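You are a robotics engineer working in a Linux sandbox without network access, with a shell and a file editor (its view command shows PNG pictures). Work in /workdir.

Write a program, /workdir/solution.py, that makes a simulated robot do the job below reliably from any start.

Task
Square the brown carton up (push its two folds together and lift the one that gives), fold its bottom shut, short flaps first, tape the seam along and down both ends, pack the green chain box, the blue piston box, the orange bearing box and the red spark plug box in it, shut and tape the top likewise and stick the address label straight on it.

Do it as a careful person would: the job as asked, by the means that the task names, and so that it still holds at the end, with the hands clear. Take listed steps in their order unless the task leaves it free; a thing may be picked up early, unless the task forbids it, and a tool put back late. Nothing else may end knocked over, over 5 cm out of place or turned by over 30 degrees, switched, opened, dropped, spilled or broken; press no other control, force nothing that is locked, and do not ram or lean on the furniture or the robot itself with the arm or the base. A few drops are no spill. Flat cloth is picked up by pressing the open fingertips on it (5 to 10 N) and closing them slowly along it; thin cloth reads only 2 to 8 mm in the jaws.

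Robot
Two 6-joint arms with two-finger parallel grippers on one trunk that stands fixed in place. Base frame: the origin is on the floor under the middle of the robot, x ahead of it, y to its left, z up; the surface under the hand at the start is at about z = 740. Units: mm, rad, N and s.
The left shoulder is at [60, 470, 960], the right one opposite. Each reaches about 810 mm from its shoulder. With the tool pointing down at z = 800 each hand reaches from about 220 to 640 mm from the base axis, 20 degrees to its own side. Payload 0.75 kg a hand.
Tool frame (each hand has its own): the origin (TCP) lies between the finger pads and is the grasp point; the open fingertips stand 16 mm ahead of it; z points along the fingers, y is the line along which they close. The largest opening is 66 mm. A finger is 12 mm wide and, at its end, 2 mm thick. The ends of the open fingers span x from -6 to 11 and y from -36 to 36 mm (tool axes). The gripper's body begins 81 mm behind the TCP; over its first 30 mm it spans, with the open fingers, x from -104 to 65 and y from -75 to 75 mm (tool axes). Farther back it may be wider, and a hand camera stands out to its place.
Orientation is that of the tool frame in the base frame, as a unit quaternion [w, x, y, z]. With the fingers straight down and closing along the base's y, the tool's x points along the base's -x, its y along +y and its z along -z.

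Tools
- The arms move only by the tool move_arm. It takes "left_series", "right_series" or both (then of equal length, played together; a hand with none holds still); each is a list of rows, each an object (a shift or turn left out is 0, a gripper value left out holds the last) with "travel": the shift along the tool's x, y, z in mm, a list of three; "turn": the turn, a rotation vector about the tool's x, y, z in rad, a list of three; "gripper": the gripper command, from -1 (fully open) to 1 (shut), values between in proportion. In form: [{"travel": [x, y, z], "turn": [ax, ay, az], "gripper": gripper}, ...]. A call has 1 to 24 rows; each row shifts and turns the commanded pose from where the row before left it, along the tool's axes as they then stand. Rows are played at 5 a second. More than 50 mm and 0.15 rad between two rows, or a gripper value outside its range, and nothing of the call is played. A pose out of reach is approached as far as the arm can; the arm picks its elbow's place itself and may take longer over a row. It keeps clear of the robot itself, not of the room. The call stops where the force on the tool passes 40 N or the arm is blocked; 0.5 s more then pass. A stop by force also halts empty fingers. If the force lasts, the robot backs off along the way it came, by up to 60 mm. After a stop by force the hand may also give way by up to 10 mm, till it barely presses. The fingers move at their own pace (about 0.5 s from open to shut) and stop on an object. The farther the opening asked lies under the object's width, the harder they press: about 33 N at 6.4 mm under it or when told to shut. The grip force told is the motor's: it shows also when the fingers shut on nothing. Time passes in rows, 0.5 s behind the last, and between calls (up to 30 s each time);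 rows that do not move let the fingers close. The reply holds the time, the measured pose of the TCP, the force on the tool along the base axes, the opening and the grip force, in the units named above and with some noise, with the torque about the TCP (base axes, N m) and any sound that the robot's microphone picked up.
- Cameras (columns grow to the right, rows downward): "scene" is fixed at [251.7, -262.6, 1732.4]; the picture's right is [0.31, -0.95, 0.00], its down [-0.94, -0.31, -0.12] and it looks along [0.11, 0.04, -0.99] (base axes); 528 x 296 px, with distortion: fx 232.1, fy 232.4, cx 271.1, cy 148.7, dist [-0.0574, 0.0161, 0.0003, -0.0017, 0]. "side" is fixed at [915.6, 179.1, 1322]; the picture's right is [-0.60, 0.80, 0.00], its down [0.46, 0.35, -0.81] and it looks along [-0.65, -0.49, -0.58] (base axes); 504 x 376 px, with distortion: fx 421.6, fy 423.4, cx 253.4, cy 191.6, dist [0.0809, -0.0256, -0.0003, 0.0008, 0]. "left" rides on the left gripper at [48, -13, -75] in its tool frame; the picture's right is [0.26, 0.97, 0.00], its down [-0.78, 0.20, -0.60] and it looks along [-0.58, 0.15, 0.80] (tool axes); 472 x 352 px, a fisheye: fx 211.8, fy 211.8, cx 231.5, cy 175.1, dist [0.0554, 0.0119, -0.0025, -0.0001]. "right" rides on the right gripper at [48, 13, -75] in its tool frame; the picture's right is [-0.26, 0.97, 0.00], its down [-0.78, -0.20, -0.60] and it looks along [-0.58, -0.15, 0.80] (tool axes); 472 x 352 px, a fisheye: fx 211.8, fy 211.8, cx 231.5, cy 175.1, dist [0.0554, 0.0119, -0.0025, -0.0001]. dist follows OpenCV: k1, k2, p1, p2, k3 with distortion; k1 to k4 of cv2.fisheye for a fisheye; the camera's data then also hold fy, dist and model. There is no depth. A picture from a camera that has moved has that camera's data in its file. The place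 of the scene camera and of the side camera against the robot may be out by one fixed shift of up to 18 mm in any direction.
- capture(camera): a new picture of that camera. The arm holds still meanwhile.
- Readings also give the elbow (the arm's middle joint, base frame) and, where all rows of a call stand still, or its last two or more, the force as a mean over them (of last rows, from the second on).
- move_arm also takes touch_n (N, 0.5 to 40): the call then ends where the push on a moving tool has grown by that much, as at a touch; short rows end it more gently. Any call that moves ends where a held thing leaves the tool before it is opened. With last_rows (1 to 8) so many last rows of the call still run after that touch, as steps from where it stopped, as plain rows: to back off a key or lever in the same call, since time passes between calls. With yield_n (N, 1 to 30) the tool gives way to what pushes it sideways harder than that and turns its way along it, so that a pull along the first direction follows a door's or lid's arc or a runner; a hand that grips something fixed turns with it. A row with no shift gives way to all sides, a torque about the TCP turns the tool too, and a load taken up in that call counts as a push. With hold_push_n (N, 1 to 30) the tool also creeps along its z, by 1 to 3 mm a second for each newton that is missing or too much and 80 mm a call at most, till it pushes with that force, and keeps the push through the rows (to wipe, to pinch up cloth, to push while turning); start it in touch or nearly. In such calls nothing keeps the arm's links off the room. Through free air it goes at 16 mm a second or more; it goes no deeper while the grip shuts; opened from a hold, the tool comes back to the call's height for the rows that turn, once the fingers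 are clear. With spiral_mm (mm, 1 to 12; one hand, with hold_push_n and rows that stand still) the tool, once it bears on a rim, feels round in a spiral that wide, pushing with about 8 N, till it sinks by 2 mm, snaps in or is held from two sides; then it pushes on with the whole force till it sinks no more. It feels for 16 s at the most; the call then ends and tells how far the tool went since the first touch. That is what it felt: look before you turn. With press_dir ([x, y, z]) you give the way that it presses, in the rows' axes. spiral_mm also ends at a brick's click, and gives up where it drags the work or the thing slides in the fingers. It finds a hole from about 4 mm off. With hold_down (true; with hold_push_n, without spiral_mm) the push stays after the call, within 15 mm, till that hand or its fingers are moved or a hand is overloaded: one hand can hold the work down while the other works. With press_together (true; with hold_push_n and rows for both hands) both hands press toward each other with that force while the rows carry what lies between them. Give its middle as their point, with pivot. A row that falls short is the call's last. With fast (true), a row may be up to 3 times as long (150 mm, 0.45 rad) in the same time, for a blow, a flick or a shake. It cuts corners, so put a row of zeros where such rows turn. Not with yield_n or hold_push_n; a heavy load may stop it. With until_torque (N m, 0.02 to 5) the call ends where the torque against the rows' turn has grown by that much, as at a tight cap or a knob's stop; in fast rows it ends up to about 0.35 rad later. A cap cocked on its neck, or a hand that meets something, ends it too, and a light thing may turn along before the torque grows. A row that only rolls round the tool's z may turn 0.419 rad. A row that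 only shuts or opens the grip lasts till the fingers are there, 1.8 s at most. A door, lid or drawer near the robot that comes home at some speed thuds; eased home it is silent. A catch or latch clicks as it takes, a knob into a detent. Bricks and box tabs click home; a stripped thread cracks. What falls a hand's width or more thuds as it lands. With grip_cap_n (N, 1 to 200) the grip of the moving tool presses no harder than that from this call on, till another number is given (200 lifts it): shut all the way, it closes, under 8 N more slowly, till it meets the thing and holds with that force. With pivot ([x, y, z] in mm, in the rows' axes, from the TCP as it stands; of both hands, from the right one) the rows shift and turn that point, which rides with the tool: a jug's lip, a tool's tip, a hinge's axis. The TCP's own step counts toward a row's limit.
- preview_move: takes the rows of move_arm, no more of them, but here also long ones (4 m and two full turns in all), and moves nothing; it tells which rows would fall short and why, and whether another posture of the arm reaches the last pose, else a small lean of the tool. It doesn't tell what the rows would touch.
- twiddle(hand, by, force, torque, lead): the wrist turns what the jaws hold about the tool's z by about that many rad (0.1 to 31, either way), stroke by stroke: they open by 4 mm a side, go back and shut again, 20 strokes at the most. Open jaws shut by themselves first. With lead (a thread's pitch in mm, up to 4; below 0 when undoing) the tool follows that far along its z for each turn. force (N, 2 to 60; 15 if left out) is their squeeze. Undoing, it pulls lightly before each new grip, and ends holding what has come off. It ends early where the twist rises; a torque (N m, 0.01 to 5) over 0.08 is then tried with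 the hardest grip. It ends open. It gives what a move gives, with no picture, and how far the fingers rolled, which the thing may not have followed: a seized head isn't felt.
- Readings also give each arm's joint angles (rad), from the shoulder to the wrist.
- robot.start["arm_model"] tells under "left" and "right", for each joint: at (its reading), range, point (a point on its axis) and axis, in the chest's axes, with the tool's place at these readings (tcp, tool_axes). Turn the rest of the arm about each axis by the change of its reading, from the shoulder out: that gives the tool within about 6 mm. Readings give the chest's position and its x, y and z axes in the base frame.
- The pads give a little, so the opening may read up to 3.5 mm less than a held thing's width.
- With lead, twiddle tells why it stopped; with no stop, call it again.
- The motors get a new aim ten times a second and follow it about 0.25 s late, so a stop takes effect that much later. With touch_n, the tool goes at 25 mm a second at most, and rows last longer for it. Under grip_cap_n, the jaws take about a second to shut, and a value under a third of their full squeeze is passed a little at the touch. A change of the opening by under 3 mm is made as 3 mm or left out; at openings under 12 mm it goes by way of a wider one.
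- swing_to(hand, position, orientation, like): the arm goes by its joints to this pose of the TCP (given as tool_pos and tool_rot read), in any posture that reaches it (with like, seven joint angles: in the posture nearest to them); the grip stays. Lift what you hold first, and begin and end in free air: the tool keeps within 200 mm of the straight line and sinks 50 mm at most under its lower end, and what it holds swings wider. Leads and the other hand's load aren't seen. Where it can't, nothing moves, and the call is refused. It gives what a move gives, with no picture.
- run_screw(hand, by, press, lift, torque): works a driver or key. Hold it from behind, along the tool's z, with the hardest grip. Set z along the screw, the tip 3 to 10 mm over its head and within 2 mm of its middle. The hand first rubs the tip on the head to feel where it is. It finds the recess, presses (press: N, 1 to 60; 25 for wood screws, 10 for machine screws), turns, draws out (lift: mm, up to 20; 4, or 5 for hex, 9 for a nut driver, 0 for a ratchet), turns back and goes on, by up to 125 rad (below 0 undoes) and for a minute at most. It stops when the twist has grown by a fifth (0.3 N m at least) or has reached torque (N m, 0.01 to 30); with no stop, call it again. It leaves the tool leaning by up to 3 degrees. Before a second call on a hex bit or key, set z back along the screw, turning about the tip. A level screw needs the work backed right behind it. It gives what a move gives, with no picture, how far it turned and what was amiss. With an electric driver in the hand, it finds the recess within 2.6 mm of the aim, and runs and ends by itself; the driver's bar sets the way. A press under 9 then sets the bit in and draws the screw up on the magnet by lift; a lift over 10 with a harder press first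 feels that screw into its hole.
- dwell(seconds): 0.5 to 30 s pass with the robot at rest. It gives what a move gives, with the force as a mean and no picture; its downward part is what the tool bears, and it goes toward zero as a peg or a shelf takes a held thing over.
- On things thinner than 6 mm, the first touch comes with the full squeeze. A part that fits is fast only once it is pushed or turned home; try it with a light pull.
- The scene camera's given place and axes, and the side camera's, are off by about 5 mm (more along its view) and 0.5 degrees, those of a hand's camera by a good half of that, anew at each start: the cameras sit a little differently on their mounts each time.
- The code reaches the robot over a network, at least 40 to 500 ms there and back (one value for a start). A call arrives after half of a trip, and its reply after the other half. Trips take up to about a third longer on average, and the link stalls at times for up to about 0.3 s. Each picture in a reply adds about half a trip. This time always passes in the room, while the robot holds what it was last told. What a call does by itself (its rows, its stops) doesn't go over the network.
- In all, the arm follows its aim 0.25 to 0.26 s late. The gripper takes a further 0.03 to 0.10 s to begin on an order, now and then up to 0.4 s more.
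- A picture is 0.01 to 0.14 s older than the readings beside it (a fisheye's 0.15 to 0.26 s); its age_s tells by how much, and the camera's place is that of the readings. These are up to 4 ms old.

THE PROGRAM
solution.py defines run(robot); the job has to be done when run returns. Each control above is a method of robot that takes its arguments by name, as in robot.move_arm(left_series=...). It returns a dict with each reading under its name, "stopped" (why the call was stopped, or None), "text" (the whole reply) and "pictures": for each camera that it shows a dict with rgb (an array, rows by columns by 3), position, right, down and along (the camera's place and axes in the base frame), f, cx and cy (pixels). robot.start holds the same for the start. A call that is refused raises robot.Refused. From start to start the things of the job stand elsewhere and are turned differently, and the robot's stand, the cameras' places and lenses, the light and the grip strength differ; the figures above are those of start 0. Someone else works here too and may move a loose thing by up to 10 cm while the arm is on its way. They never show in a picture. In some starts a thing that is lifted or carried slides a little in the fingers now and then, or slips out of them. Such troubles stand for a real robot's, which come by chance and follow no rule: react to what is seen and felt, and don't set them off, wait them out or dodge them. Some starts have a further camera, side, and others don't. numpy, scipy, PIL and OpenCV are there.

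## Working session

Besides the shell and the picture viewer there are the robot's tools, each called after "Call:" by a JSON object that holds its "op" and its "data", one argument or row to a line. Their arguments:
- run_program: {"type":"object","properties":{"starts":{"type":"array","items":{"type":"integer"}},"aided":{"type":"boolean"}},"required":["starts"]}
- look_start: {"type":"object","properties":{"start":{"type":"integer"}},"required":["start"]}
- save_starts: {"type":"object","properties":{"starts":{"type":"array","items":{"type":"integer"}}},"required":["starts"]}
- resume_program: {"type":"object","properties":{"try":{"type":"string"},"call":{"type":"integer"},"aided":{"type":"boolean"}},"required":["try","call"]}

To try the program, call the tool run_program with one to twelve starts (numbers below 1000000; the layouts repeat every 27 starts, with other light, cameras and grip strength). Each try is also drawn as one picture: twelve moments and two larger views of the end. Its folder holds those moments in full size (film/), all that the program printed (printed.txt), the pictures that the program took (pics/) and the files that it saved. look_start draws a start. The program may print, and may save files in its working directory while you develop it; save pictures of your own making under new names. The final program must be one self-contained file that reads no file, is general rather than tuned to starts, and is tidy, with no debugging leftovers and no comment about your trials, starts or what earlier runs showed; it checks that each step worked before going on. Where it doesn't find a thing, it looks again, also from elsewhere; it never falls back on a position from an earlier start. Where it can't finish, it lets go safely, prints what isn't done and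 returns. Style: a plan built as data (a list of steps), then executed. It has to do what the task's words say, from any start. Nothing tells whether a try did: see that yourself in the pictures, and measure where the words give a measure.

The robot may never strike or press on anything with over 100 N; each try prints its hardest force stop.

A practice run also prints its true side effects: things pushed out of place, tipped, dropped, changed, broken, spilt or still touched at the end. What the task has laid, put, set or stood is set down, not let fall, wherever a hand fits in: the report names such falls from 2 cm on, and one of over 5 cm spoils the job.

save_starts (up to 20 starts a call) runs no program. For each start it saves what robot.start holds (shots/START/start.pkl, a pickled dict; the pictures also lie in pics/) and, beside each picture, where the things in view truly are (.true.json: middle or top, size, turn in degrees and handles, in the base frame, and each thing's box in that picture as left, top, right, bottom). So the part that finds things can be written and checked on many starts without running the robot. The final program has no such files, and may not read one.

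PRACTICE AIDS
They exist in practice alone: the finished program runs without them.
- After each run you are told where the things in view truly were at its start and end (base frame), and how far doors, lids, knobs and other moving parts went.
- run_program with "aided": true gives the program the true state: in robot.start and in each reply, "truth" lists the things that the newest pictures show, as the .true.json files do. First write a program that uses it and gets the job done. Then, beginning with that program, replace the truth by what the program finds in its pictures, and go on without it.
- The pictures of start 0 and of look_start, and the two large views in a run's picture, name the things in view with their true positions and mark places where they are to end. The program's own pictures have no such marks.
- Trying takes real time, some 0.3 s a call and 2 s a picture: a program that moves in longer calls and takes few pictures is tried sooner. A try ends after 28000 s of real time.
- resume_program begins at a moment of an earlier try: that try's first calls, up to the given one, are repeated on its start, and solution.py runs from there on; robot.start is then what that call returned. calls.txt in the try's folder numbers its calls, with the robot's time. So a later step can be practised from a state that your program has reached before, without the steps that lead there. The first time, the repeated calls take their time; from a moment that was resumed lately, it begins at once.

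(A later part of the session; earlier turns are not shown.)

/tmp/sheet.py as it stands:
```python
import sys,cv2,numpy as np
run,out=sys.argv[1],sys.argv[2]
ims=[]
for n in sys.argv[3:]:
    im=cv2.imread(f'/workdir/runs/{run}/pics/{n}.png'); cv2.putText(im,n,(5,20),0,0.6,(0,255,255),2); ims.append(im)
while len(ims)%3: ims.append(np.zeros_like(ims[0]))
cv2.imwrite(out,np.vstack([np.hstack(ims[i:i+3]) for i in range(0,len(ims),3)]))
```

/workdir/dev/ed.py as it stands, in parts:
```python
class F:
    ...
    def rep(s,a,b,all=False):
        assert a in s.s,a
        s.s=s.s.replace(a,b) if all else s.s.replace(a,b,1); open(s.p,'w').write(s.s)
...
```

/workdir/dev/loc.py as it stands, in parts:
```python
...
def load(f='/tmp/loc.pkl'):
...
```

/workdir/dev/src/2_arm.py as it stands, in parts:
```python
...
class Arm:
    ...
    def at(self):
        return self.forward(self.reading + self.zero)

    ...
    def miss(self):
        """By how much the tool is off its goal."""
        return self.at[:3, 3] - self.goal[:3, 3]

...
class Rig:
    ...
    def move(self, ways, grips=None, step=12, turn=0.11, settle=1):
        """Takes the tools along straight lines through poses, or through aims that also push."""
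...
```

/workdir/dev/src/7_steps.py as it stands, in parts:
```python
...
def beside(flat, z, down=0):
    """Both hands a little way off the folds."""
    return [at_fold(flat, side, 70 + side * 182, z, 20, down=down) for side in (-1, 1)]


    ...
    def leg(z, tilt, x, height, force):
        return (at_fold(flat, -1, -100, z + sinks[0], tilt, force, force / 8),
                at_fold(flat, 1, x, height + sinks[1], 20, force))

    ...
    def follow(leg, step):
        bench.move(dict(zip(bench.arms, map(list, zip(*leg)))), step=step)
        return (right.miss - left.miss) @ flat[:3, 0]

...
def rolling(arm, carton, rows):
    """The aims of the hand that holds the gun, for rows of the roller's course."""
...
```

```bash
cd /workdir && python - <<'E'
import sys
sys.path.insert(0,'/workdir/dev')
from ed import F
f=F(7)
f.rep('''    """Rolls a leg of the seam. If the hand sinks, the roller sits higher than was thought, and goes again lower."""
    arm = bench.right
    for rows in (leg[-1:], leg, leg, leg):
        bench.move({arm: rolling(arm, track, rows)}, step=8)
        if arm.miss[2] > -7.5:
            return
        arm.load = arm.load._replace(nose=arm.load.nose - (arm.miss[2] + 3) * arm.at[2, :3])
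''','''    """Rolls a leg of the seam; again lower if the hand sinks or no tape is heard, as the roller then sits too high."""
    arm, sounds = bench.right, bench.rig.sounds
    for tries, rows in enumerate((leg[-1:], leg, leg, leg, leg)):
        sounds.clear()
        bench.move({arm: rolling(arm, track, rows)}, step=8)
        silent = len(leg) > 1 and tries < 2 and "rip" not in sounds
        if arm.miss[2] > -3.5 and not silent:
            return
        arm.load = arm.load._replace(nose=arm.load.nose + max(3, -arm.miss[2]) * arm.at[2, :3])
''')
f=F(7)
f.rep('''    def meet(height):
        sinks = list(lags)
''','''    def feel_table(heights):
        follow([[beside(flat, z, 4)[i] for i, z in enumerate(heights)]], 8)
        return np.array([z + arm.miss[2] for z, arm in zip(heights, bench.arms)])

    def meet(height):
        sinks = list(lags)
''')
f=F(7)
f.rep('''    follow([beside(flat, 0, 4)], 8)
    table, lags = right.at[2, 3], [np.clip(arm.miss[2] - 4.5, -7, 7) for arm in bench.arms]
''','''    felt = feel_table(np.clip(feel_table((7, 7)) - 4, 0, 7))
    table, lags = right.at[2, 3], np.clip(felt - 4.5, -7, 7)
''')
E
sed -n '/^def pick/,/^def first_stand/p' dev/src/7_steps.py; sed -n '/^def approach/,/^def holds/p' dev/src/7_steps.py;  grep -n -A22 "^def tape_gun" dev/src/4_things.py; grep -n "^GUN_\|^ROLLER" dev/src/*.py; sed -n '/    def confirm/,/    def locate/p' dev/src/6_room.py | head -70
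```

```text
def pick(bench, arm, box, hold):
    """Takes a box off the table."""
    grasp = approach(bench, arm, box, hold, 105)
    T = box.pose @ grasp
    bench.move({arm: back(T, 45)}, {arm: jaws_for(box)}, step=20, settle=0)
    bench.move({arm: T}, step=9)
    bench.grip({arm: 0})
    if not any(abs(arm.width - size) < 5 for size in BOXES[box.name] if size > width_of(box) - 20):
        bench.fallen = box
        raise Trouble("the hand did not get the %s by its sides" % box.name)
    bench.held[arm], arm.load = box, Load(filling(box.solids(inverse(grasp)), 14))
    box.grasp = shift(grasp, np.clip(arm.miss[2], -3, 6) * Z)
    exits = [shift(back(T, 15), 45 * Z + 20 * aside) for aside in (NONE, X, Y, -X, -Y)]
    exits = [T for T in exits if arm.solve(T) is not None] or [T]
    bench.move({arm: max(exits, key=lambda T: min(gaps(arm.balls(arm.solve(T)), bench.solids()[1:]).min(), 14))})
    require(arm.width > 14, "the %s slipped out of the hand" % box.name)


def release(bench, arm, opening):
    if arm.miss[2] > 14:
        bench.slide({arm: (arm.miss[2] - 4) * Z})
    bench.grip({arm: opening})
    arm.load = Load()
    bench.held.pop(arm, None)


def retreat(bench, arm, offsets):
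    """Shifts a tool by the first of these offsets that the arm can follow, if there is one."""
    for offset in offsets:
        if ease(arm, [shift(arm.goal, k * offset) for k in (0.1, 0.4, 0.7, 1)], FIXTURES[1:]) > 2:
            return bench.slide({arm: offset}, step=17, settle=0)


def relay(bench, box, near, suits):
    """Moves a box, with whichever hand can, to the spot nearest to a point where it suits."""
    def placing(takes):
        solids = bench.solids(box)[1:]
        spots = bench.spots[gaps(np.pad(bench.spots + 15 * Z, ((0, 0), (0, 1))), solids) > width_of(box) / 2 + 14]
        for spot in spots[np.argsort(norm(spots - near))]:
            for (arm, hold), swing in product(takes, (0, -30, 30, -70, 70)):
                lean = bearing(-hold[:3, 2] if hold[2, 2] > -0.99 else hold[:3, 0])
                place = on_table(*spot[:2], bearing(arm.shoulder - spot) + swing - lean)
                if (room_above(box, place, solids) > 16
                        and room_to_take(bench, arm, box, place @ hold) > 12 and suits(place)):
                    return arm, hold, place

    def plan(takes):
        rooms = [99 if box in bench.held.values() else room_to_take(bench, arm, box, box.pose @ hold)
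                 for arm, hold in takes]
        for low, high in ((14, 999), (7, 14), (0, 7)):
            fitting = [take for take, room in zip(takes, rooms) if low < room <= high]
            found = fitting and placing(fitting)
            if found:
                return found
        raise Trouble("there is no place for the " + box.name)

    if box not in bench.held.values():
        options = [(arm, hold) for tilt in (0, 20, 32, 42, 52) for arm in bench.arms for hold in holds(box, tilt)]
        taker = plan(options)[0]
        pick(bench, taker, box, lambda: plan([option for option in options if option[0] is taker])[1])
    arm, hold, place = plan([(arm, box.grasp) for arm in bench.held])
    bench.travel({arm: shift(place @ hold, 45 * Z)})
    bench.move({arm: place @ hold}, step=9)
    require(arm.width > 14, "the %s slipped out of the hand" % box.name)
    box.pose = level(arm.at @ inverse(hold))
    release(bench, arm, jaws_for(box))
    bench.move({arm: back(arm.goal, 70)}, step=18, settle=0)


def first_stand(bench):
def approach(bench, arm, thing, hold, distance):
    """Brings the open hand before a thing and makes sure of its place. hold() is the tool's pose in its frame."""
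    for _ in range(4):
        grasp = hold()
        bench.travel({arm: back(thing.pose @ grasp, distance)}, OPEN)
        if bench.confirm(thing, [bench.rig.look(arm)]):
            return grasp
    raise Trouble("the %s does not stay in its place" % thing.name)


def holds(box, tilt, offset=0):
82:def tape_gun():
83-    parts = [((-153, -28, 14), (-34, -8, 44)), ((-14, -41, 0), (85, 58, 58)), ((85, -62, 2), (153, -15, 56))]
84-    zones = [("red", 1, (-150, -38), (-28, -8)), ("red", -0.5, (-150, -45), (-48, -36)),
85-             ("red", -0.5, (-150, -45), (0, 12)), ("red", 1, (10, 60), (-16, 33)),
86-             ("orange", 0.3, (72, 88), (-12, 28)), ("orange", 0.3, (15, 55), (46, 60))]
87-    return Gun("tape gun", parts, zones, 52, np.arange(-60, 61, 4), 0.9, "red")
88-
89-
90-def address_label():
91-    """The label on its feeder: x runs from the overhanging end to the far end."""
92-    parts = [((-57, -38, 74.9), (57, 38, 75.1)), ((-33, -60, 0), (85, 60, 74))]
93-    zones = [("white", 1, (-57, 57), (-38, 38)), ("white", -0.5, (-80, -60), (-38, 38)),
94-             ("grey", 0.35, (-28, 80), (42, 58)), ("grey", 0.35, (-28, 80), (-58, -42)),
95-             ("grey", 0.3, (61, 82), (-40, 40))]
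96-    return Thing("address label", parts, zones, 75, np.arange(-60, 61, 4), 0.9, "white")
97-
98-
99-def bare_label(T, height):
100-    """The label by itself, thought to lie so high over a pose."""
101-    zones = [("white", 1, (-57, 57), (-38, 38)), *rim("white", -1, 57, 38, 2, 10)]
102-    return Thing("label", [], zones, height, np.arange(0, 180, 2), 0.4, period=180, pose=T)
103-
104-
dev/src/7_steps.py:493:GUN_GRASP = pose((-52, -18, 29), axes(-Z, x=X))
dev/src/7_steps.py:494:GUN_HANGING = pose((-65.4, -20.3, 25.3), ry(-50) @ axes(-Z, x=X))  # the tool, once the handle rests on the palm
dev/src/7_steps.py:495:ROLLER = np.array([141.5, -50.5, 29])
    def confirm(self, thing, views):
        """Finds a thing and the boxes round it anew in fresh pictures; tells whether they lie where they did."""
        places = {t: t.place for t in self.loose if t not in self.held.values() and (
            t is thing or t.name in self.boxes and norm(t.place - thing.place) < 150)}
        for box in places:
            if box is not thing:
                box.find(views, 70, self.taken(box))
        if not thing.find(views, 15, self.taken(thing)):
            self.search(thing)
            return False
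        return all(norm(t.place - place) < 12 for t, place in places.items())

    def locate(self, *guesses):
```

```bash
cd /workdir && python /tmp/sheet.py 093_start208 /tmp/a.png 419_right 433_right 437_right 439_right 441_right 445_right; cat dev/src/4_things.py | sed -n '1,75p'
```

```text
# ---------------------------------------------------------------- the things on the table

ANYWHERE = (190, 700), (-660, 380)


@dataclass(eq=False)
class Thing:
    """A rigid thing. Its frame lies on what it stands on; parts are pairs of opposite corners."""
    name: str
    parts: list
    zones: list
    height: float
    turns: np.ndarray
    least: float
    edged: str = None
    haunt: tuple = ANYWHERE
    period: int = 0
    doubt: tuple = (10, 8)  # the shift and the turn by which the zones may mislead
    pose: np.ndarray = None
    grasp: np.ndarray = None  # the pose, in its frame, of the tool that holds it

    def solids(self, T=None):
        return [solid(self.pose if T is None else T, *part) for part in self.parts]

    def lines(self, T):
        return edges(self.solids(T)[:1], 4)

    def find(self, views, reach=None, taken=()):
        """Looks for the thing, within reach of its last place if that is given; tells whether the views show it."""
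        area = [(c - reach, c + reach) for c in self.place[:2]] if reach else self.haunt
        score, T = spot(views, self.zones, self.height, *area, self.turns, taken=taken)
        self.score=score
        if score < self.least:
            return False
        if self.edged:
            guesses = [T, self.pose] if reach and any(self.doubt) else [T]
            outlines = [Outline(views, self.edged, self.lines(G), self.solids(G) + list(taken)) for G in guesses]
            fits = [outline.fit(outline.peaks(*self.doubt)) for outline in outlines]
            T = max([(contrast, placing @ G) for (placing, contrast), G in zip(fits, guesses)], key=lambda f: f[0])[1]
        for view in views:
            view.known.clear()
        if reach and self.period:
            T = T @ pose(R=rz(self.period * round((self.turn - bearing(T[:3, 0])) / self.period)))
        self.pose = T
        return True

    @property
    def place(self):
        return self.pose[:3, 3]

    @property
    def turn(self):
        return bearing(self.pose[:3, 0])


def rim(kind, weight, x, y, gap, width):
    """Four zones round a rectangle with half sizes x and y."""
    near, far = np.array([x, y]) + gap, np.array([x, y]) + gap + width
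    return [(kind, weight / 4, (near[0], far[0]), (-y, y)), (kind, weight / 4, (-far[0], -near[0]), (-y, y)),
            (kind, weight / 4, (-x, x), (near[1], far[1])), (kind, weight / 4, (-x, x), (-far[1], -near[1]))]


def small_box(name, length, width, height):
    x, y, colour = length / 2, width / 2, name.split()[0]
    zones = [(colour, 1.5, (-x, x), (-y, y)), ("foreign", 1, (-x, x), (-y, y)), ("grey", -1, (-x, x), (-y, y)),
             *rim(colour, -2, x, y, 6, 12), *rim("foreign", -1, x, y, 1, 10)]
    period = 90 if length == width else 180
    return Thing(name, [((-x, -y, 0), (x, y, height))], zones, height, np.arange(0, period, 6), 0.6, "foreign",
                 ((190, 700), (-300, 400)), period)


class Gun(Thing):
    """The tape gun on its side: x runs from the handle to the roller."""

    def lines(self, T):
```

View /tmp/a.png

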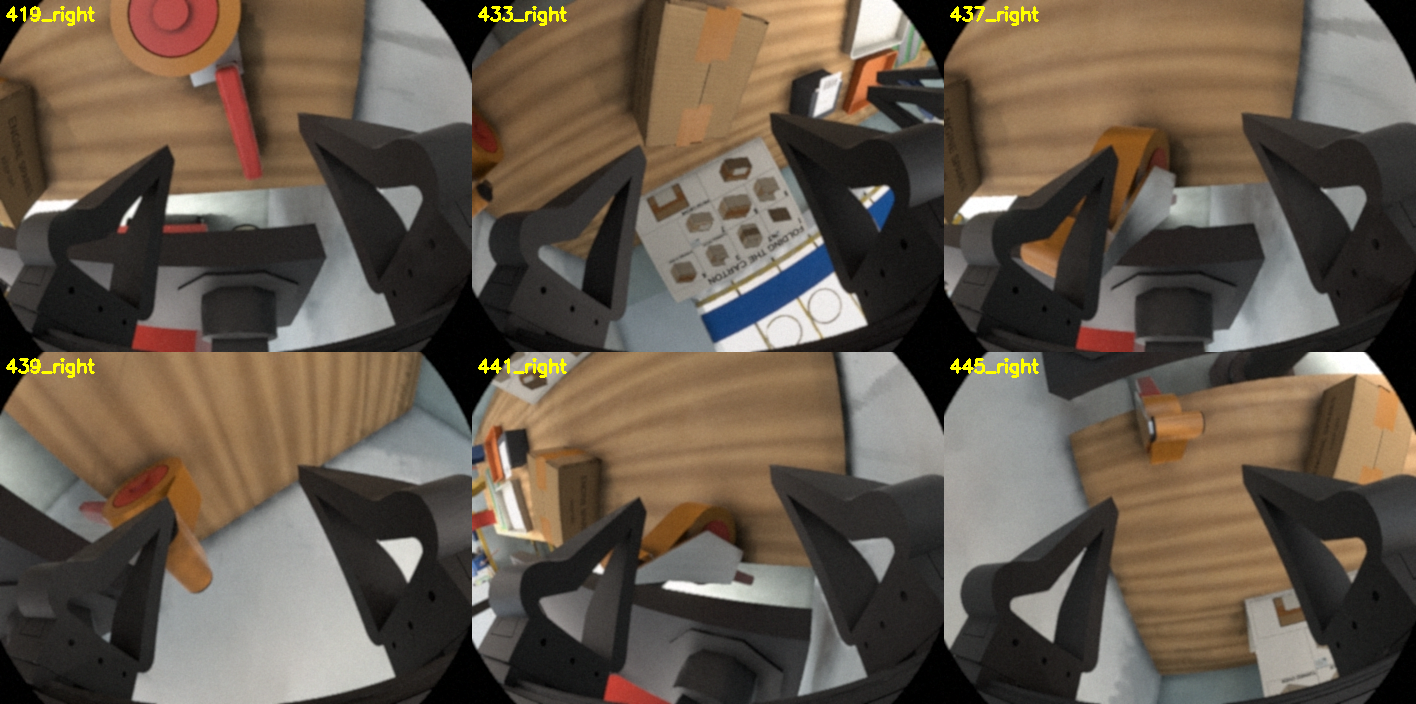

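```bash
cd /workdir && grep -H "Could not take the tape gun\|Could not tape\|Could not put the tape" runs/0[6-9]*/printed.txt | cut -c1-190 | sed 's|runs/||; s|/printed.txt||' | tail -30; echo; grep -c "^== take the tape gun" runs/0[6-9]*/log.txt | awk -F: '{s+=$2} END{print s" takes"}'; grep -H "held thing left" runs/0[6-9]*/printed.txt | cut -c1-150 | sed 's|runs/||; s|/printed.txt||' | tail -20
```

```text
093_start208:Could not take the tape gun for the top: a move ended early (stopped in row 13 (right hand): the held thing left the tool; the commanded pose is now the measure
093_start208:Could not take the tape gun for the top: the tape gun is not to be seen.
093_start208:Could not take the tape gun for the top: the tape gun is not to be seen.
093_start208:Could not take the tape gun for the top: the tape gun is not to be seen.

95 takes
093_start208:Could not take the tape gun for the top: a move ended early (stopped in row 13 (right hand): the held thing left the too
```

```bash
cd /workdir && grep -H -i "held thing left\|slipped" runs/*/log.txt runs/*/printed.txt | cut -c1-190 | sed 's|runs/||' | tail -14; echo; for f in runs/091_start13[578]/log.txt runs/091_start14[04]/log.txt; do sed -n '/^== take the tape gun for the top/,/^== tape the top/p' $f | grep "^#" | tail -5 | cut -c1-110; echo; done
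```

```text
082_start82/log.txt:Could not pack the orange bearing box: a move ended early (stopped in row 4 (right hand): the held thing left the tool; the commanded pose is now the measured one).
091_start135/log.txt:#59 158s R [456 -81 813] e[0 0 0] w0.0 f3 stopped in row 6 (right hand): the held thing left the tool; the commanded pose is now the measured one
091_start135/log.txt:!! TROUBLE Trouble('a move ended early (stopped in row 6 (right hand): the held thing left the tool; the commanded pose is now the measured one)') ['clear_station:r
091_start135/log.txt:Could not clear a place to work: a move ended early (stopped in row 6 (right hand): the held thing left the tool; the commanded pose is now the measured one).
091_start144/log.txt:#315 752s L [405  95 813] e[0 0 0] w0.0 f3 stopped in row 6 (left hand): the held thing left the tool; the commanded pose is now the measured one
091_start144/log.txt:!! TROUBLE Trouble('a move ended early (stopped in row 6 (left hand): the held thing left the tool; the commanded pose is now the measured one)') ['pack:relay(bench
091_start144/log.txt:Could not pack the blue piston box: a move ended early (stopped in row 6 (left hand): the held thing left the tool; the commanded pose is now the measured one).
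091_start147/log.txt:#459 1048s L [490 190 833] e[0 0 0] w0.0 f2 stopped in row 7 (left hand): the held thing left the tool; the commanded pose is now the measured one
091_start147/log.txt:!! TROUBLE Trouble('a move ended early (stopped in row 7 (left hand): the held thing left the tool; the commanded pose is now the measured one)') ['take_label:bench
091_start147/log.txt:Could not take the address label: a move ended early (stopped in row 7 (left hand): the held thing left the tool; the commanded pose is now the measured one).
091_start149/log.txt:#273 588s L [435  66 814] e[0 0 0] w0.0 f2 stopped in row 4 (left hand): the held thing left the tool; the commanded pose is now the measured one
091_start149/log.txt:!! TROUBLE Trouble('a move ended early (stopped in row 4 (left hand): the held thing left the tool; the commanded pose is now the measured one)') ['pack:relay(bench
091_start149/log.txt:Could not pack the blue piston box: a move ended early (stopped in row 4 (left hand): the held thing left the tool; the commanded pose is now the measured one).
093_start208/printed.txt:Could not take the tape gun for the top: a move ended early (stopped in row 13 (right hand): the held thing left the tool; the commanded pose is now the measure

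#455 1026s R [ 380 -590  887] e[-4 -1  4] w66.0 f3
#457 1030s R [ 379 -590  758] e[-5  0  5] w66.0 f4
#458 1033s R [ 378 -590  757] e[-5  0  4] w22.0 f4
#459 1038s R [ 379 -591 1037] e[-4 -1  4] w22.0 f11
#460 1039s R [ 379 -592 1038] e[-4 -2  5] w21.8 f10

#464 959s R [ 386 -474  883] e[-5 -1  0] w66.0 f9
#466 962s R [ 383 -472  752] e[-5  1 -1] w66.0 f5
#467 966s R [ 381 -472  751] e[-8  1 -2] w22.1 f3
#468 971s R [ 384 -472 1032] e[-4  1 -1] w21.8 f10
#469 972s R [ 384 -472 1032] e[-4  1 -1] w21.6 f10

#372 878s R [ 474 -525  886] e[4 0 3] w65.9 f6
#374 882s R [ 471 -525  755] e[1 0 2] w65.9 f4
#375 886s R [ 471 -524  753] e[1 0 0] w21.8 f5
#376 892s R [ 474 -525 1032] e[ 4 -1 -1] w21.8 f9
#377 893s R [ 474 -525 1033] e[ 4 -1  0] w21.8 f8

#388 858s R [ 370 -593  881] e[-5  4 -2] w66.0 f4
#390 861s R [ 367 -592  751] e[-6  3 -2] w66.0 f4
#391 864s R [ 365 -593  751] e[-7  3 -2] w22.0 f3
#392 870s R [ 366 -596 1031] e[-6  0 -2] w22.0 f11
#393 871s R [ 366 -596 1032] e[-7  0 -1] w21.6 f10

#482 1114s R [ 376 -476  882] e[-1  1 -1] w66.0 f4
#484 1118s R [ 377 -478  751] e[-1 -1 -2] w66.0 f4
#485 1120s R [ 374 -477  750] e[-4  0 -3] w22.0 f3
#486 1126s R [ 376 -477 1031] e[-2  0 -2] w22.0 f8
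#487 1127s R [ 377 -478 1032] e[-1 -1 -1] w21.8 f10
```

```bash
cd /workdir && grep -B1 "^== take the tape gun for the top\|^== tape the top" runs/091_start147/log.txt | cut -c1-80; grep -n "STOP\|FORCE\|AGAIN" dev/harness.py | cut -c1-200; dev/build "STOP='stand it on its top flaps'" TRACE=True
```

```text
   -> resume at 385
== take the tape gun for the top (24 min)
--
   -> resume at 396
== tape the top seam (24 min)
135:FORCE=None; STOP=None; AGAIN=False; TRACE=False
143:        if FORCE: all_=pickle.load(open('/workdir/runs/%s/snaps.pkl'%FORCE[0],'rb')); snap=[s for s in all_['snaps'] if FORCE[1] in s['done']][-1]
162:                if not AGAIN or not isinstance(e,(Trouble,spy.Refused)): spy.log(traceback.format_exc()[-300:] if not isinstance(e,Trouble) else ''); raise Stop()
166:            if STOP and STOP in step.what: raise Stop()
2515 solution.py
```

Call:
{"op": "run_program", "data": {
  "starts": [203,140],
  "aided": true
}}

```text
start 203: the program ran to its end; ended at 218 s after 86 calls; force stops 0; side effects: none; picture: runs/094_start203/film.png
truly, at the start (base frame, mm): brown carton middle [349.0, -76.0, 742.0], turned -77.0 degrees; green chain box middle [253.0, 126.0, 751.0], turned -119.0 degrees; brown carton inside top [305.0, -86.0, 813.0], turned -77.0 degrees; blue piston box middle [385.0, 136.0, 761.0], turned -103.0 degrees; orange bearing box middle [500.0, 59.0, 750.0], turned -179.0 degrees; red spark plug box middle [354.0, 226.0, 752.0], turned 163.0 degrees; address label middle [562.0, 207.0, 815.0], turned -81.0 degrees; brown carton left wall middle [342.0, -46.0, 748.0], turned to 2.0 degrees (shut 90.0, open 0.0); brown carton back wall middle [379.0, -212.0, 751.0], turned to 178.0 degrees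 (shut 90.0, open 0.0); brown carton left bottom flap middle [262.0, -65.0, 748.0], turned to 0.0 degrees (shut 90.0, open 0.0); brown carton front bottom flap middle [264.0, -95.0, 742.0], turned to 0.0 degrees (shut 90.0, open 0.0); brown carton back bottom flap middle [295.0, -231.0, 751.0], turned to 0.0 degrees (shut 90.0, open 0.0); brown carton left top flap middle [423.0, -28.0, 748.0], turned to 0.0 degrees (shut 90.0, open 0.0); brown carton front top flap middle [433.0, -57.0, 742.0], turned to 0.0 degrees (shut 90.0, open 0.0); brown carton back top flap middle [464.0, -193.0, 751.0], turned to 0.0 degrees (shut 90.0, open 0.0); label feeder middle [588.0, 211.0, 777.0], turned -81.0 degrees
truly, at the end (base frame, mm): brown carton middle [315.0, -156.0, 861.0], turned -90.0 degrees; green chain box middle [253.0, 126.0, 751.0], turned -119.0 degrees; brown carton inside top [386.0, -155.0, 906.0], turned -90.0 degrees; blue piston box middle [443.0, 184.0, 761.0], turned -36.0 degrees; orange bearing box middle [541.0, 87.0, 750.0], turned 173.0 degrees; red spark plug box middle [354.0, 226.0, 752.0], turned 163.0 degrees; address label middle [562.0, 207.0, 815.0], turned -81.0 degrees; brown carton front bottom flap middle [315.0, -156.0, 948.0], turned to 0.7 degrees (shut 90.0, open 0.0); brown carton left bottom flap middle [366.0, -105.0, 944.0], turned to 0.0 degrees (shut 90.0, open 0.0); brown carton right bottom flap middle [363.0, -308.0, 944.0], turned to -1.5 degrees (shut 90.0, open 0.0); brown carton back bottom flap middle [415.0, -257.0, 948.0], turned to 0.4 degrees (shut 90.0, open 0.0); brown carton left wall middle [366.0, -105.0, 861.0], turned to 43.1 degrees (shut 90.0, open 0.0); brown carton right wall middle [364.0, -308.0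, 861.0], turned to 43.1 degrees (shut 90.0, open 0.0); brown carton back wall middle [415.0, -257.0, 861.0], turned to 136.9 degrees (shut 90.0, open 0.0); brown carton left top flap middle [366.0, -104.0, 779.0], turned to -1.4 degrees (shut 90.0, open 0.0); brown carton front top flap middle [316.0, -156.0, 775.0], turned to 1.4 degrees (shut 90.0, open 0.0)
truly, parts that move: brown carton left wall turns from 90 (shut) to 0 (open) degrees: 2 at the start, 2 to 96.4 on the way, 43.1 at the end; brown carton back wall turns from 90 (shut) to 0 (open) degrees: 178 at the start, 83.6 to 178 on the way, 136.9 at the end; brown carton left bottom flap turns from 90 (shut) to 0 (open) degrees: 0 at the start, 0 to 0 on the way, 0 at the end; brown carton front bottom flap turns from 90 (shut) to 0 (open) degrees: 0 at the start, 0 to 0.7 on the way, 0.7 at the end; brown carton back bottom flap turns from 90 (shut) to 0 (open) degrees: 0 at the start, -11.1 to 5.3 on the way, 0.4 at the end; brown carton left top flap turns from 90 (shut) to 0 (open) degrees: 0 at the start, -1.4 to 0 on the way, -1.4 at the end; brown carton front top flap turns from 90 (shut) to 0 (open) degrees: 0 at the start, 0 to 3.4 on the way, 1.4 at the end; brown carton back top flap turns from 90 (shut) to 0 (open) degrees: 0 at the start, 0 to 4.2 on the way, 1.3 at the end

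start 140: the program ran to its end; ended at 231 s after 95 calls; force stops 0; side effects: none; picture: runs/094_start140/film.png
truly, at the start (base frame, mm): brown carton middle [363.0, -151.0, 742.0], turned -62.0 degrees; green chain box middle [531.0, -23.0, 751.0], turned -50.0 degrees; brown carton inside top [324.0, -172.0, 813.0], turned -62.0 degrees; blue piston box middle [347.0, 45.0, 761.0], turned -44.0 degrees; orange bearing box middle [417.0, 179.0, 750.0], turned -52.0 degrees; red spark plug box middle [260.0, 146.0, 752.0], turned -18.0 degrees; address label middle [515.0, 170.0, 815.0], turned -102.0 degrees; brown carton left wall middle [349.0, -125.0, 748.0], turned to 2.0 degrees (shut 90.0, open 0.0); brown carton left bottom flap middle [276.0, -164.0, 748.0], turned to 0.0 degrees (shut 90.0, open 0.0); label feeder middle [541.0, 165.0, 777.0], turned -102.0 degrees; brown carton front bottom flap middle [287.0, -192.0, 742.0], turned to 0.0 degrees (shut 90.0, open 0.0); brown carton left top flap middle [421.0, -86.0, 748.0], turned to 0.0 degrees (shut 90.0, open 0.0); brown carton front top flap middle [439.0, -111.0, 742.0], turned to 0.0 degrees (shut 90.0, open 0.0); brown carton back wall middle [429.0, -275.0, 751.0], turned to 178.0 degrees (shut 90.0, open 0.0); brown carton back bottom flap middle [353.0, -315.0, 751.0], turned to 0.0 degrees (shut 90.0, open 0.0); brown carton back top flap middle [505.0, -234.0, 751.0], turned to 0.0 degrees (shut 90.0, open 0.0)
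truly, at the end (base frame, mm): brown carton middle [326.0, -158.0, 861.0], turned -90.0 degrees; green chain box middle [533.0, -22.0, 751.0], turned -52.0 degrees; brown carton inside top [398.0, -158.0, 906.0], turned -90.0 degrees; blue piston box middle [351.0, 120.0, 761.0], turned 10.0 degrees; orange bearing box middle [417.0, 179.0, 750.0], turned -52.0 degrees; red spark plug box middle [260.0, 146.0, 752.0], turned -18.0 degrees; address label middle [515.0, 170.0, 815.0], turned -102.0 degrees; brown carton front bottom flap middle [327.0, -158.0, 948.0], turned to 0.2 degrees (shut 90.0, open 0.0); brown carton left bottom flap middle [377.0, -109.0, 944.0], turned to 0.0 degrees (shut 90.0, open 0.0); brown carton right bottom flap middle [374.0, -311.0, 944.0], turned to -0.0 degrees (shut 90.0, open 0.0); brown carton back bottom flap middle [426.0, -262.0, 948.0], turned to -2.1 degrees (shut 90.0, open 0.0); brown carton left wall middle [377.0, -109.0, 861.0], turned to 42.3 degrees (shut 90.0, open 0.0); brown carton right wall middle [374.0, -312.0, 861.0], turned to 42.3 degrees (shut 90.0, open 0.0); brown carton back wall middle [424.0, -262.0, 861.0], turned to 137.7 degrees (shut 90.0, open 0.0); brown carton left top flap middle [378.0, -108.0, 779.0], turned to -1.4 degrees (shut 90.0, open 0.0); brown carton front top flap middle [327.0, -158.0, 775.0], turned to 1.0 degrees (shut 90.0, open 0.0)
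truly, parts that move: brown carton left wall turns from 90 (shut) to 0 (open) degrees: 2 at the start, 2 to 94.7 on the way, 42.3 at the end; brown carton left bottom flap turns from 90 (shut) to 0 (open) degrees: 0 at the start, 0 to 0 on the way, 0 at the end; brown carton front bottom flap turns from 90 (shut) to 0 (open) degrees: 0 at the start, 0 to 0.2 on the way, 0.2 at the end; brown carton left top flap turns from 90 (shut) to 0 (open) degrees: 0 at the start, -1.4 to 0 on the way, -1.4 at the end; brown carton front top flap turns from 90 (shut) to 0 (open) degrees: 0 at the start, 0 to 3.6 on the way, 1 at the end; brown carton back wall turns from 90 (shut) to 0 (open) degrees: 178 at the start, 85.3 to 178 on the way, 137.7 at the end; brown carton back bottom flap turns from 90 (shut) to 0 (open) degrees: 0 at the start, -13.4 to 1.2 on the way, -2.1 at the end; brown carton back top flap turns from 90 (shut) to 0 (open) degrees: 0 at the start, 0 to 1.7 on the way, 1.4 at the end
```

```bash
cd /workdir; for s in 203 140; do sed -n "/^== square the carton/,/^== stand it/p" runs/094_start$s/log.txt | grep -E "^#|TROUB" | cut -c1-150; echo; done; dev/build "STOP='inspect the top tape'" TRACE=True "FORCE=('091_start147','have the carton in place to tape its top')"; sed -n 136,170p dev/harness.py | cut -c1-220
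```

```text
#58 160s L [368  91 777] e[-1  0 -1] w66.1 f4 R [ 444 -273  779] e[1 0 1] w66.1 f9
#59 162s L [366  93 744] e[-3  2 -2] p[ 0  0 -4] w65.5 f13 R [ 443 -273  744] e[ 0  1 -2] p[ 0  0 -4] w65.8 f6
#60 163s L [367  94 743] e[-2  3  4] p[ 0  0 -4] w65.0 f27 R [ 443 -273  743] e[0 1 3] p[ 0  0 -4] w65.2 f18
#61 164s L [376  85 744] e[4 6 2] w65.8 f12 R [ 442 -261  747] e[2 1 0] w66.1 f6
#62 166s L [374  80 743] e[2 1 1] p[  4 -19  -2] w66.1 f25 R [ 441 -260  747] e[1 1 0] p[-4 19  0] w66.1 f21
#63 170s L [373  80 743] e[2 1 1] p[  2 -12  -2] w66.1 f17 R [ 437 -231  831] e[ 3 -2  6] p[-2 12  0] w66.1 f16
#64 174s L [377  82 746] e[5 4 3] p[ 1 -5 -1] w65.5 f19 R [ 415 -114  886] e[ 2 10 11] p[-1  5  0] w65.8 f13
#65 178s L [376  82 746] e[4 4 3] w66.1 f6 R [ 429 -211  873] e[-1  2 -1] w66.1 f13
#66 179s L [363 117 802] e[-1 -1 -2] w66.1 f11 R [ 436 -240  922] e[ 0  2 -2] w66.1 f6
#67 184s L [331 -10 970] e[-1  2 -2] w66.1 f6 R [ 318 -170  966] e[1 0 0] w66.1 f8

#64 167s L [355 -36 773] e[-3  0 -6] w66.0 f16 R [ 440 -397  779] e[-1  1  0] w66.0 f10
#65 169s L [355 -34 744] e[-2  2 -2] p[ 0  0 -4] w65.6 f8 R [ 436 -397  744] e[-5  1 -2] p[ 0  0 -4] w65.6 f11
#66 170s L [356 -34 744] e[-2  2  4] p[ 0  0 -4] w65.6 f20 R [ 436 -397  743] e[-4  1  3] p[ 0  0 -4] w64.8 f22
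#67 171s L [364 -46 745] e[4 1 2] w66.0 f16 R [ 436 -386  745] e[-1  0 -2] w66.0 f10
#68 172s L [364 -46 745] e[4 1 2] w66.0 f15 R [ 435 -386  746] e[-3  0 -3] w66.0 f8
#69 174s L [364 -47 745] e[4 0 3] w66.0 f12 R [ 435 -386  746] e[-3  0 -3] w66.0 f8
#70 175s L [364 -47 744] e[4 1 2] w66.0 f10 R [ 435 -386  747] e[-3  0 -3] w66.0 f9
#71 176s L [364 -46 744] e[4 1 2] p[  4 -19  -2] w66.0 f11 R [ 435 -386  748] e[-3  1 -2] p[-4 19  0] w66.0 f21
#72 181s L [364 -47 745] e[3 0 2] p[  3 -12  -2] w66.0 f17 R [ 434 -352  834] e[3 3 5] p[-3 12  0] w66.0 f12
#73 185s L [365 -47 747] e[5 2 3] p[ 1 -5 -1] w66.0 f6 R [ 407 -244  884] e[0 6 5] p[-1  5  0] w65.6 f10
#74 188s L [362 -49 748] e[ 2 -1  4] w66.0 f3 R [ 426 -337  879] e[-1  0  1] w66.0 f7
#75 190s L [350 -11 799] e[-1 -2 -4] w66.0 f12 R [ 432 -366  928] e[-1  0  0] w66.0 f6
#76 195s L [ 333 -126  968] e[ 1 -1  2] w66.0 f22 R [ 296 -288  970] e[1 0 4] w66.0 f8

2516 solution.py
def run(robot):
    spy=Spy(robot); SPY[:]=[spy]; spy.located=[]; first=0; snap=None; snaps=[]
    if robot.start['clock']>1:
        key=key_of(robot.start); c=[]
        for f in glob.glob('/workdir/runs/*/keys.pkl'):
            c+=[(np.abs((k-key)*np.r_[0.02,np.ones(14)]).max(),f,i) for i,k in enumerate(pickle.load(open(f,'rb')))]
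        d,f,i=min(c); all_=pickle.load(open(f.replace('keys','snaps'),'rb')); snap=all_['snaps'][i]
        if FORCE: all_=pickle.load(open('/workdir/runs/%s/snaps.pkl'%FORCE[0],'rb')); snap=[s for s in all_['snaps'] if FORCE[1] in s['done']][-1]
        spy.start=all_['start']
        spy.n=snap['n']; first=[s.what for s in PLAN].index(snap['done'])+1; spy.truth={**snap['truth'],**spy.truth}; spy.log('resumed',f,snap['done'],'%.4f'%d)
    start={k:v for k,v in spy.start.items()}
    bench=Bench(spy); spy.rig=bench.rig; spy.bench=bench
    if snap:
        restore(bench,snap['state'])
        if bench.held.get(bench.right) is bench.gun:
            held=inverse(GUN_HANGING); bench.right.load=Load(filling(bench.gun.solids(held)), 3.5, apply(held, (20, -5, 29)), apply(held, ROLLER))
    def keep():
        pickle.dump(dict(start=start,snaps=snaps),open('snaps.pkl','wb')); pickle.dump([s['key'] for s in snaps],open('keys.pkl','wb'))
    def wrapped(step):
        def action(bench,*a):
            spy.step=step.what; spy.log('==',step.what,'(%.0f min)'%((time.time()-spy.t0)/60))
            try: step.action(bench,*a)
            except Exception as e:
                spy.log('!! TROUBLE',repr(e),[x.name+':'+x.line[:50] for x in traceback.extract_tb(e.__traceback__)][1:-1][:4]); spy.state('scene')
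                if 'side' in start['pictures']: spy.capture('side')
                spy.bad=snapshot(bench)
                if not AGAIN or not isinstance(e,(Trouble,spy.Refused)): spy.log(traceback.format_exc()[-300:] if not isinstance(e,Trouble) else ''); raise Stop()
                raise
            spy.state('scene'); spy.dwell(seconds=0.5); snaps.append(dict(done=step.what,n=spy.n,key=key_of(spy.last),state=snapshot(bench),truth=dict(spy.truth))); keep()
            spy.log('   -> resume at',spy.n)
            if STOP and STOP in step.what: raise Stop()
        return step._replace(action=action)
    spy.bad=None
    try: execute(bench,[wrapped(s) for s in PLAN[first:]])
    except Stop: pass
```

```bash
cd /workdir && dev/build "STOP='inspect the top tape'" TRACE=True
```

```text
2515 solution.py
```

Call:
{"op": "resume_program", "data": {
  "try": "091_start147",
  "call": 385,
  "aided": true
}}

```text
start 147: the program ran to its end; ended at 1035 s after 81 calls; force stops 0; side effects: none; picture: runs/095_start147/film.png
truly, at the start (base frame, mm): green chain box middle [323.0, 81.0, 751.0], turned 140.0 degrees; brown carton inside top [401.0, -141.0, 813.0], turned -110.0 degrees; blue piston box middle [467.0, 42.0, 761.0], turned 113.0 degrees; orange bearing box middle [603.0, 45.0, 750.0], turned 59.0 degrees; red spark plug box middle [365.0, 210.0, 752.0], turned 167.0 degrees; address label middle [572.0, 181.0, 815.0], turned -95.0 degrees; brown carton left bottom flap middle [376.0, -100.0, 748.0], turned to 0.0 degrees (shut 90.0, open 0.0); brown carton front bottom flap middle [362.0, -127.0, 742.0], turned to 0.0 degrees (shut 90.0, open 0.0); brown carton back bottom flap middle [315.0, -259.0, 751.0], turned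 to 0.0 degrees (shut 90.0, open 0.0); brown carton left wall middle [453.0, -128.0, 748.0], turned to 2.0 degrees (shut 90.0, open 0.0); brown carton back wall middle [396.0, -288.0, 751.0], turned to 178.0 degrees (shut 90.0, open 0.0); brown carton left top flap middle [531.0, -156.0, 748.0], turned to 0.0 degrees (shut 90.0, open 0.0); brown carton front top flap middle [524.0, -185.0, 742.0], turned to 0.0 degrees (shut 90.0, open 0.0); label feeder middle [598.0, 179.0, 777.0], turned -95.0 degrees; brown carton back top flap middle [477.0, -317.0, 751.0], turned to 0.0 degrees (shut 90.0, open 0.0); white linen tray middle [385.0, 460.0, 760.0], turned -90.0 degrees
truly, at the end (base frame, mm): brown carton middle [354.0, -172.0, 792.0], turned 151.0 degrees; green chain box middle [388.0, -107.0, 798.0], turned 61.0 degrees; brown carton inside top [389.0, -110.0, 748.0], turned 151.0 degrees; blue piston box middle [395.0, -112.0, 766.0], turned -30.0 degrees; red spark plug box middle [387.0, -107.0, 821.0], turned 60.0 degrees; address label middle [572.0, 181.0, 815.0], turned -95.0 degrees; brown carton left top flap middle [444.0, -141.0, 839.0], turned to 90.8 degrees (shut 90.0, open 0.0); brown carton right top flap middle [329.0, -75.0, 839.0], turned to 90.0 degrees (shut 90.0, open 0.0); brown carton right wall middle [297.0, -59.0, 792.0], turned to 87.5 degrees (shut 90.0, open 0.0); brown carton left wall middle [476.0, -157.0, 792.0], turned to 87.5 degrees (shut 90.0, open 0.0); brown carton front top flap middle [371.0, -141.0, 843.0], turned to 90.3 degrees (shut 90.0, open 0.0); brown carton back top flap middle [401.0, -75.0, 843.0], turned to 90.3 degrees (shut 90.0, open 0.0); brown carton left bottom flap middle [444.0, -141.0, 745.0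], turned to 89.7 degrees (shut 90.0, open 0.0); brown carton back wall middle [418.0, -44.0, 792.0], turned to 92.5 degrees (shut 90.0, open 0.0); brown carton front bottom flap middle [371.0, -141.0, 742.0], turned to 90.0 degrees (shut 90.0, open 0.0); brown carton back bottom flap middle [401.0, -75.0, 742.0], turned to 90.0 degrees (shut 90.0, open 0.0)
truly, parts that move: brown carton left bottom flap turns from 90 (shut) to 0 (open) degrees: 0 at the start, -0.1 to 153.5 on the way, 89.7 at the end; brown carton front bottom flap turns from 90 (shut) to 0 (open) degrees: 0 at the start, -77.9 to 90.4 on the way, 90 at the end; brown carton back bottom flap turns from 90 (shut) to 0 (open) degrees: 0 at the start, -77.1 to 90.4 on the way, 90 at the end; brown carton left wall turns from 90 (shut) to 0 (open) degrees: 2 at the start, 2 to 135 on the way, 87.5 at the end; brown carton back wall turns from 90 (shut) to 0 (open) degrees: 178 at the start, 45 to 178 on the way, 92.5 at the end; brown carton left top flap turns from 90 (shut) to 0 (open) degrees: 0 at the start, -2.3 to 160.6 on the way, 90.8 at the end; brown carton front top flap turns from 90 (shut) to 0 (open) degrees: 0 at the start, -77 to 90.4 on the way, 90.3 at the end; brown carton back top flap turns from 90 (shut) to 0 (open) degrees: 0 at the start, -78.4 to 90.4 on the way, 90.3 at the end
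```

```bash
cd /workdir; sed -n "/^== tape the top seam/,\$p" runs/095_start147/log.txt | grep -v "^   T#" | cut -c1-140 | grep -v steer | head -60
```

```text
== tape the top seam (1 min)
#397 913s L [326 -73 931] e[-2  2  1] w65.9 f4
#398 915s L [324 -73 861] e[-4  2 -4] p[  0   0 -10] w65.9 f12
#399 917s L [325 -72 848] e[-3  2  0] p[  0   0 -18] w49.1 f21
#400 922s R [ 497 -382 1079] e[ 2 -4 -2] w21.8 f16
#401 927s R [ 569 -197 1051] e[ 1 -2 -1] w21.8 f18
#403 929s R [ 572 -190 1051] e[ 0 -2 -1] w21.8 f24
      roller true [-122    1   35] model [-129   -3   27] aim [-128   -5   28] twist [0 0 0] carton [ 0 -1] 0
#406 934s R [ 544 -174  990] e[ 2 -1 -5] p[-5  3  1] w23.0 f22 heard: rip
      roller true [-110    0  -34] model [-99  -4 -35] aim [-96  -5 -29] twist [-1  0  5] carton [ 0 -1] 0
#408 936s R [ 543 -171 1030] e[ 0  2 -2] p[-5  3  2] w23.0 f10 heard: rip
      roller true [-107   -3    8] model [-96  -6   6] aim [-96  -5   8] twist [1 0 6] carton [ 0 -1] 0
#410 939s R [ 540 -171 1059] e[ 3 -1 -7] w21.8 f21
      roller true [-92   1  39] model [-96  -3  33] aim [-96  -5  40] twist [0 0 1] carton [ 0 -1] 0
#413 942s R [ 541 -172 1037] e[ 3 -4 -9] p[ 0  0 -7] w21.8 f9
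      roller true [-92   3  17] model [-100   -2   11] aim [-96  -6  19] twist [0 0 0] carton [ 0 -1] -1
#415 943s R [ 543 -169 1035] e[ 4 -2 -2] p[ 0  0 -7] w21.8 f16
      roller true [-86  -3  17] model [-99  -9  18] aim [-96  -6  19] twist [ 0 -1 -2] carton [ 0 -1] -1
#418 947s R [ 487 -133 1041] e[-1  2 -1] p[-2  1 -7] w21.8 f13 heard: rip, rip
      roller true [-44 -10  16] model [-53 -12  17] aim [-58 -10  18] twist [ 4  0 -1] carton [ 0 -1] -1
#421 950s R [ 442 -110 1044] e[-1  2 -1] p[-2  1 -7] w21.8 f13 heard: rip
      roller true [-4 -9 16] model [-13 -12  18] aim [-18 -10  18] twist [ 4  0 -1] carton [ 0 -1] -1
#424 953s R [ 403  -90 1044] e[-3  1  0] p[-2  1 -7] w21.8 f13 heard: rip
      roller true [42 -7 17] model [ 30 -11  18] aim [ 25 -10  18] twist [ 3  0 -2] carton [ 0 -1] -1
#427 955s L [314 -63 870] e[ 0  4 -5] w49.5 f12
#428 957s L [356  49 873] e[-1  3 -1] w0.0 f12
#429 963s L [453 -54 896] e[-1  1  2] w0.0 f17
#430 964s L [453 -54 894] e[-1  1  4] w0.0 f15
#431 967s L [438 -79 843] e[-1  2 -3] p[  0   0 -18] w0.0 f18
#432 972s R [ 283  -26 1040] e[ 2 -4 -1] p[ 0  0 -7] w21.8 f10 heard: rip, rip, rip
      roller true [84 -2 16] model [82 -9 17] aim [ 86 -11  18] twist [2 0 0] carton [ 0 -1] -1
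#434 978s R [178  30 940] e[ 0 -4 -3] p[ 0  0 -8] w21.8 f13 heard: rip
      roller true [84  6 16] model [85 -7 11] aim [ 86 -11  16] twist [ 1 -1  1] carton [ 0 -1] -1
#436 980s R [149  42 931] e[-5 -5 -6] p[ 0  0 -7] w21.8 f10 heard: rip
      roller true [115   9   7] model [114  -3   7] aim [110 -11  16] twist [ 1 -1  0] carton [ 0 -1] -1
#438 982s R [136  54 917] e[ 0 -3 -1] w21.8 f13
      roller true [129   7  -1] model [129  -8  -2] aim [128 -11   2] twist [ 0 -2 -1] carton [ 0 -1] -1
#440 984s R [147  45 914] e[-8 -1 -4] p[ 4 -2  0] w22.2 f20 heard: rip
      roller true [120   6 -12] model [114 -10  -4] aim [106 -11   2] twist [ 0 -2 -3] carton [ 0 -1] -1
#442 986s R [153  44 893] e[-6  0  0] p[ 5 -3  0] w22.2 f9 heard: rip
      roller true [120   4 -43] model [112 -11 -33] aim [105 -11 -29] twist [ 0 -2 -4] carton [ 0 -1] -1
#444 990s R [243  -3 987] e[ 0 -2 -3] w22.2 f14 heard: snap, rip, snap
      roller true [148  -1 -39] model [130  -9 -35] aim [130 -11 -32] twist [-1  0 -5] carton [ 0 -1] -1
#446 994s R [ 209   13 1091] e[ 1 -4 -5] w22.2 f12
      roller true [203   6  61] model [184  -7  65] aim [185 -11  70] twist [-1  0 -5] carton [ 0 -1] -1
#448 996s L [450 -50 883] e[-4  5 -7] w0.0 f8
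#449 1000s L [ 318  333 1027] e[-2  2  3] w65.9 f9
   -> resume at 451
== put the tape gun back after the top (4 min)
#452 1008s R [ 469 -329 1040] e[ 0 -2 -6] w21.8 f11
#453 1012s R [ 449 -537  970] e[ 2 -1 -3] w21.8 f2
#454 1015s R [ 448 -538  860] e[ 1 -1 -4] w21.8 f3
#455 1018s R [ 406 -538  752] e[ 2 -1 -4] w21.8 f9
#456 1020s R [ 407 -536  751] e[ 2  0 -5] w65.9 f7
#457 1022s R [ 406 -535  882] e[ 2  2 -4] w65.9 f7
   find tape gun True 1.41 [ 460. -518.] 2 err [-4.4 -2.4] -1.2
   -> resume at 460
== inspect the top tape (5 min)
#461 1028s R [ 517 -199  963] e[ 1 -2 -1] w65.9 f19
#463 1032s L [240 -10 953] e[-2  3  1] w65.9 f10
```

```bash
cd /workdir && dev/build final; awk 'length>120' solution.py | wc -l; cp solution.py /tmp/final_v2.py; diff /tmp/final_v1.py /tmp/final_v2.py | wc -l
```

```text
2335 solution.py
0
29
```

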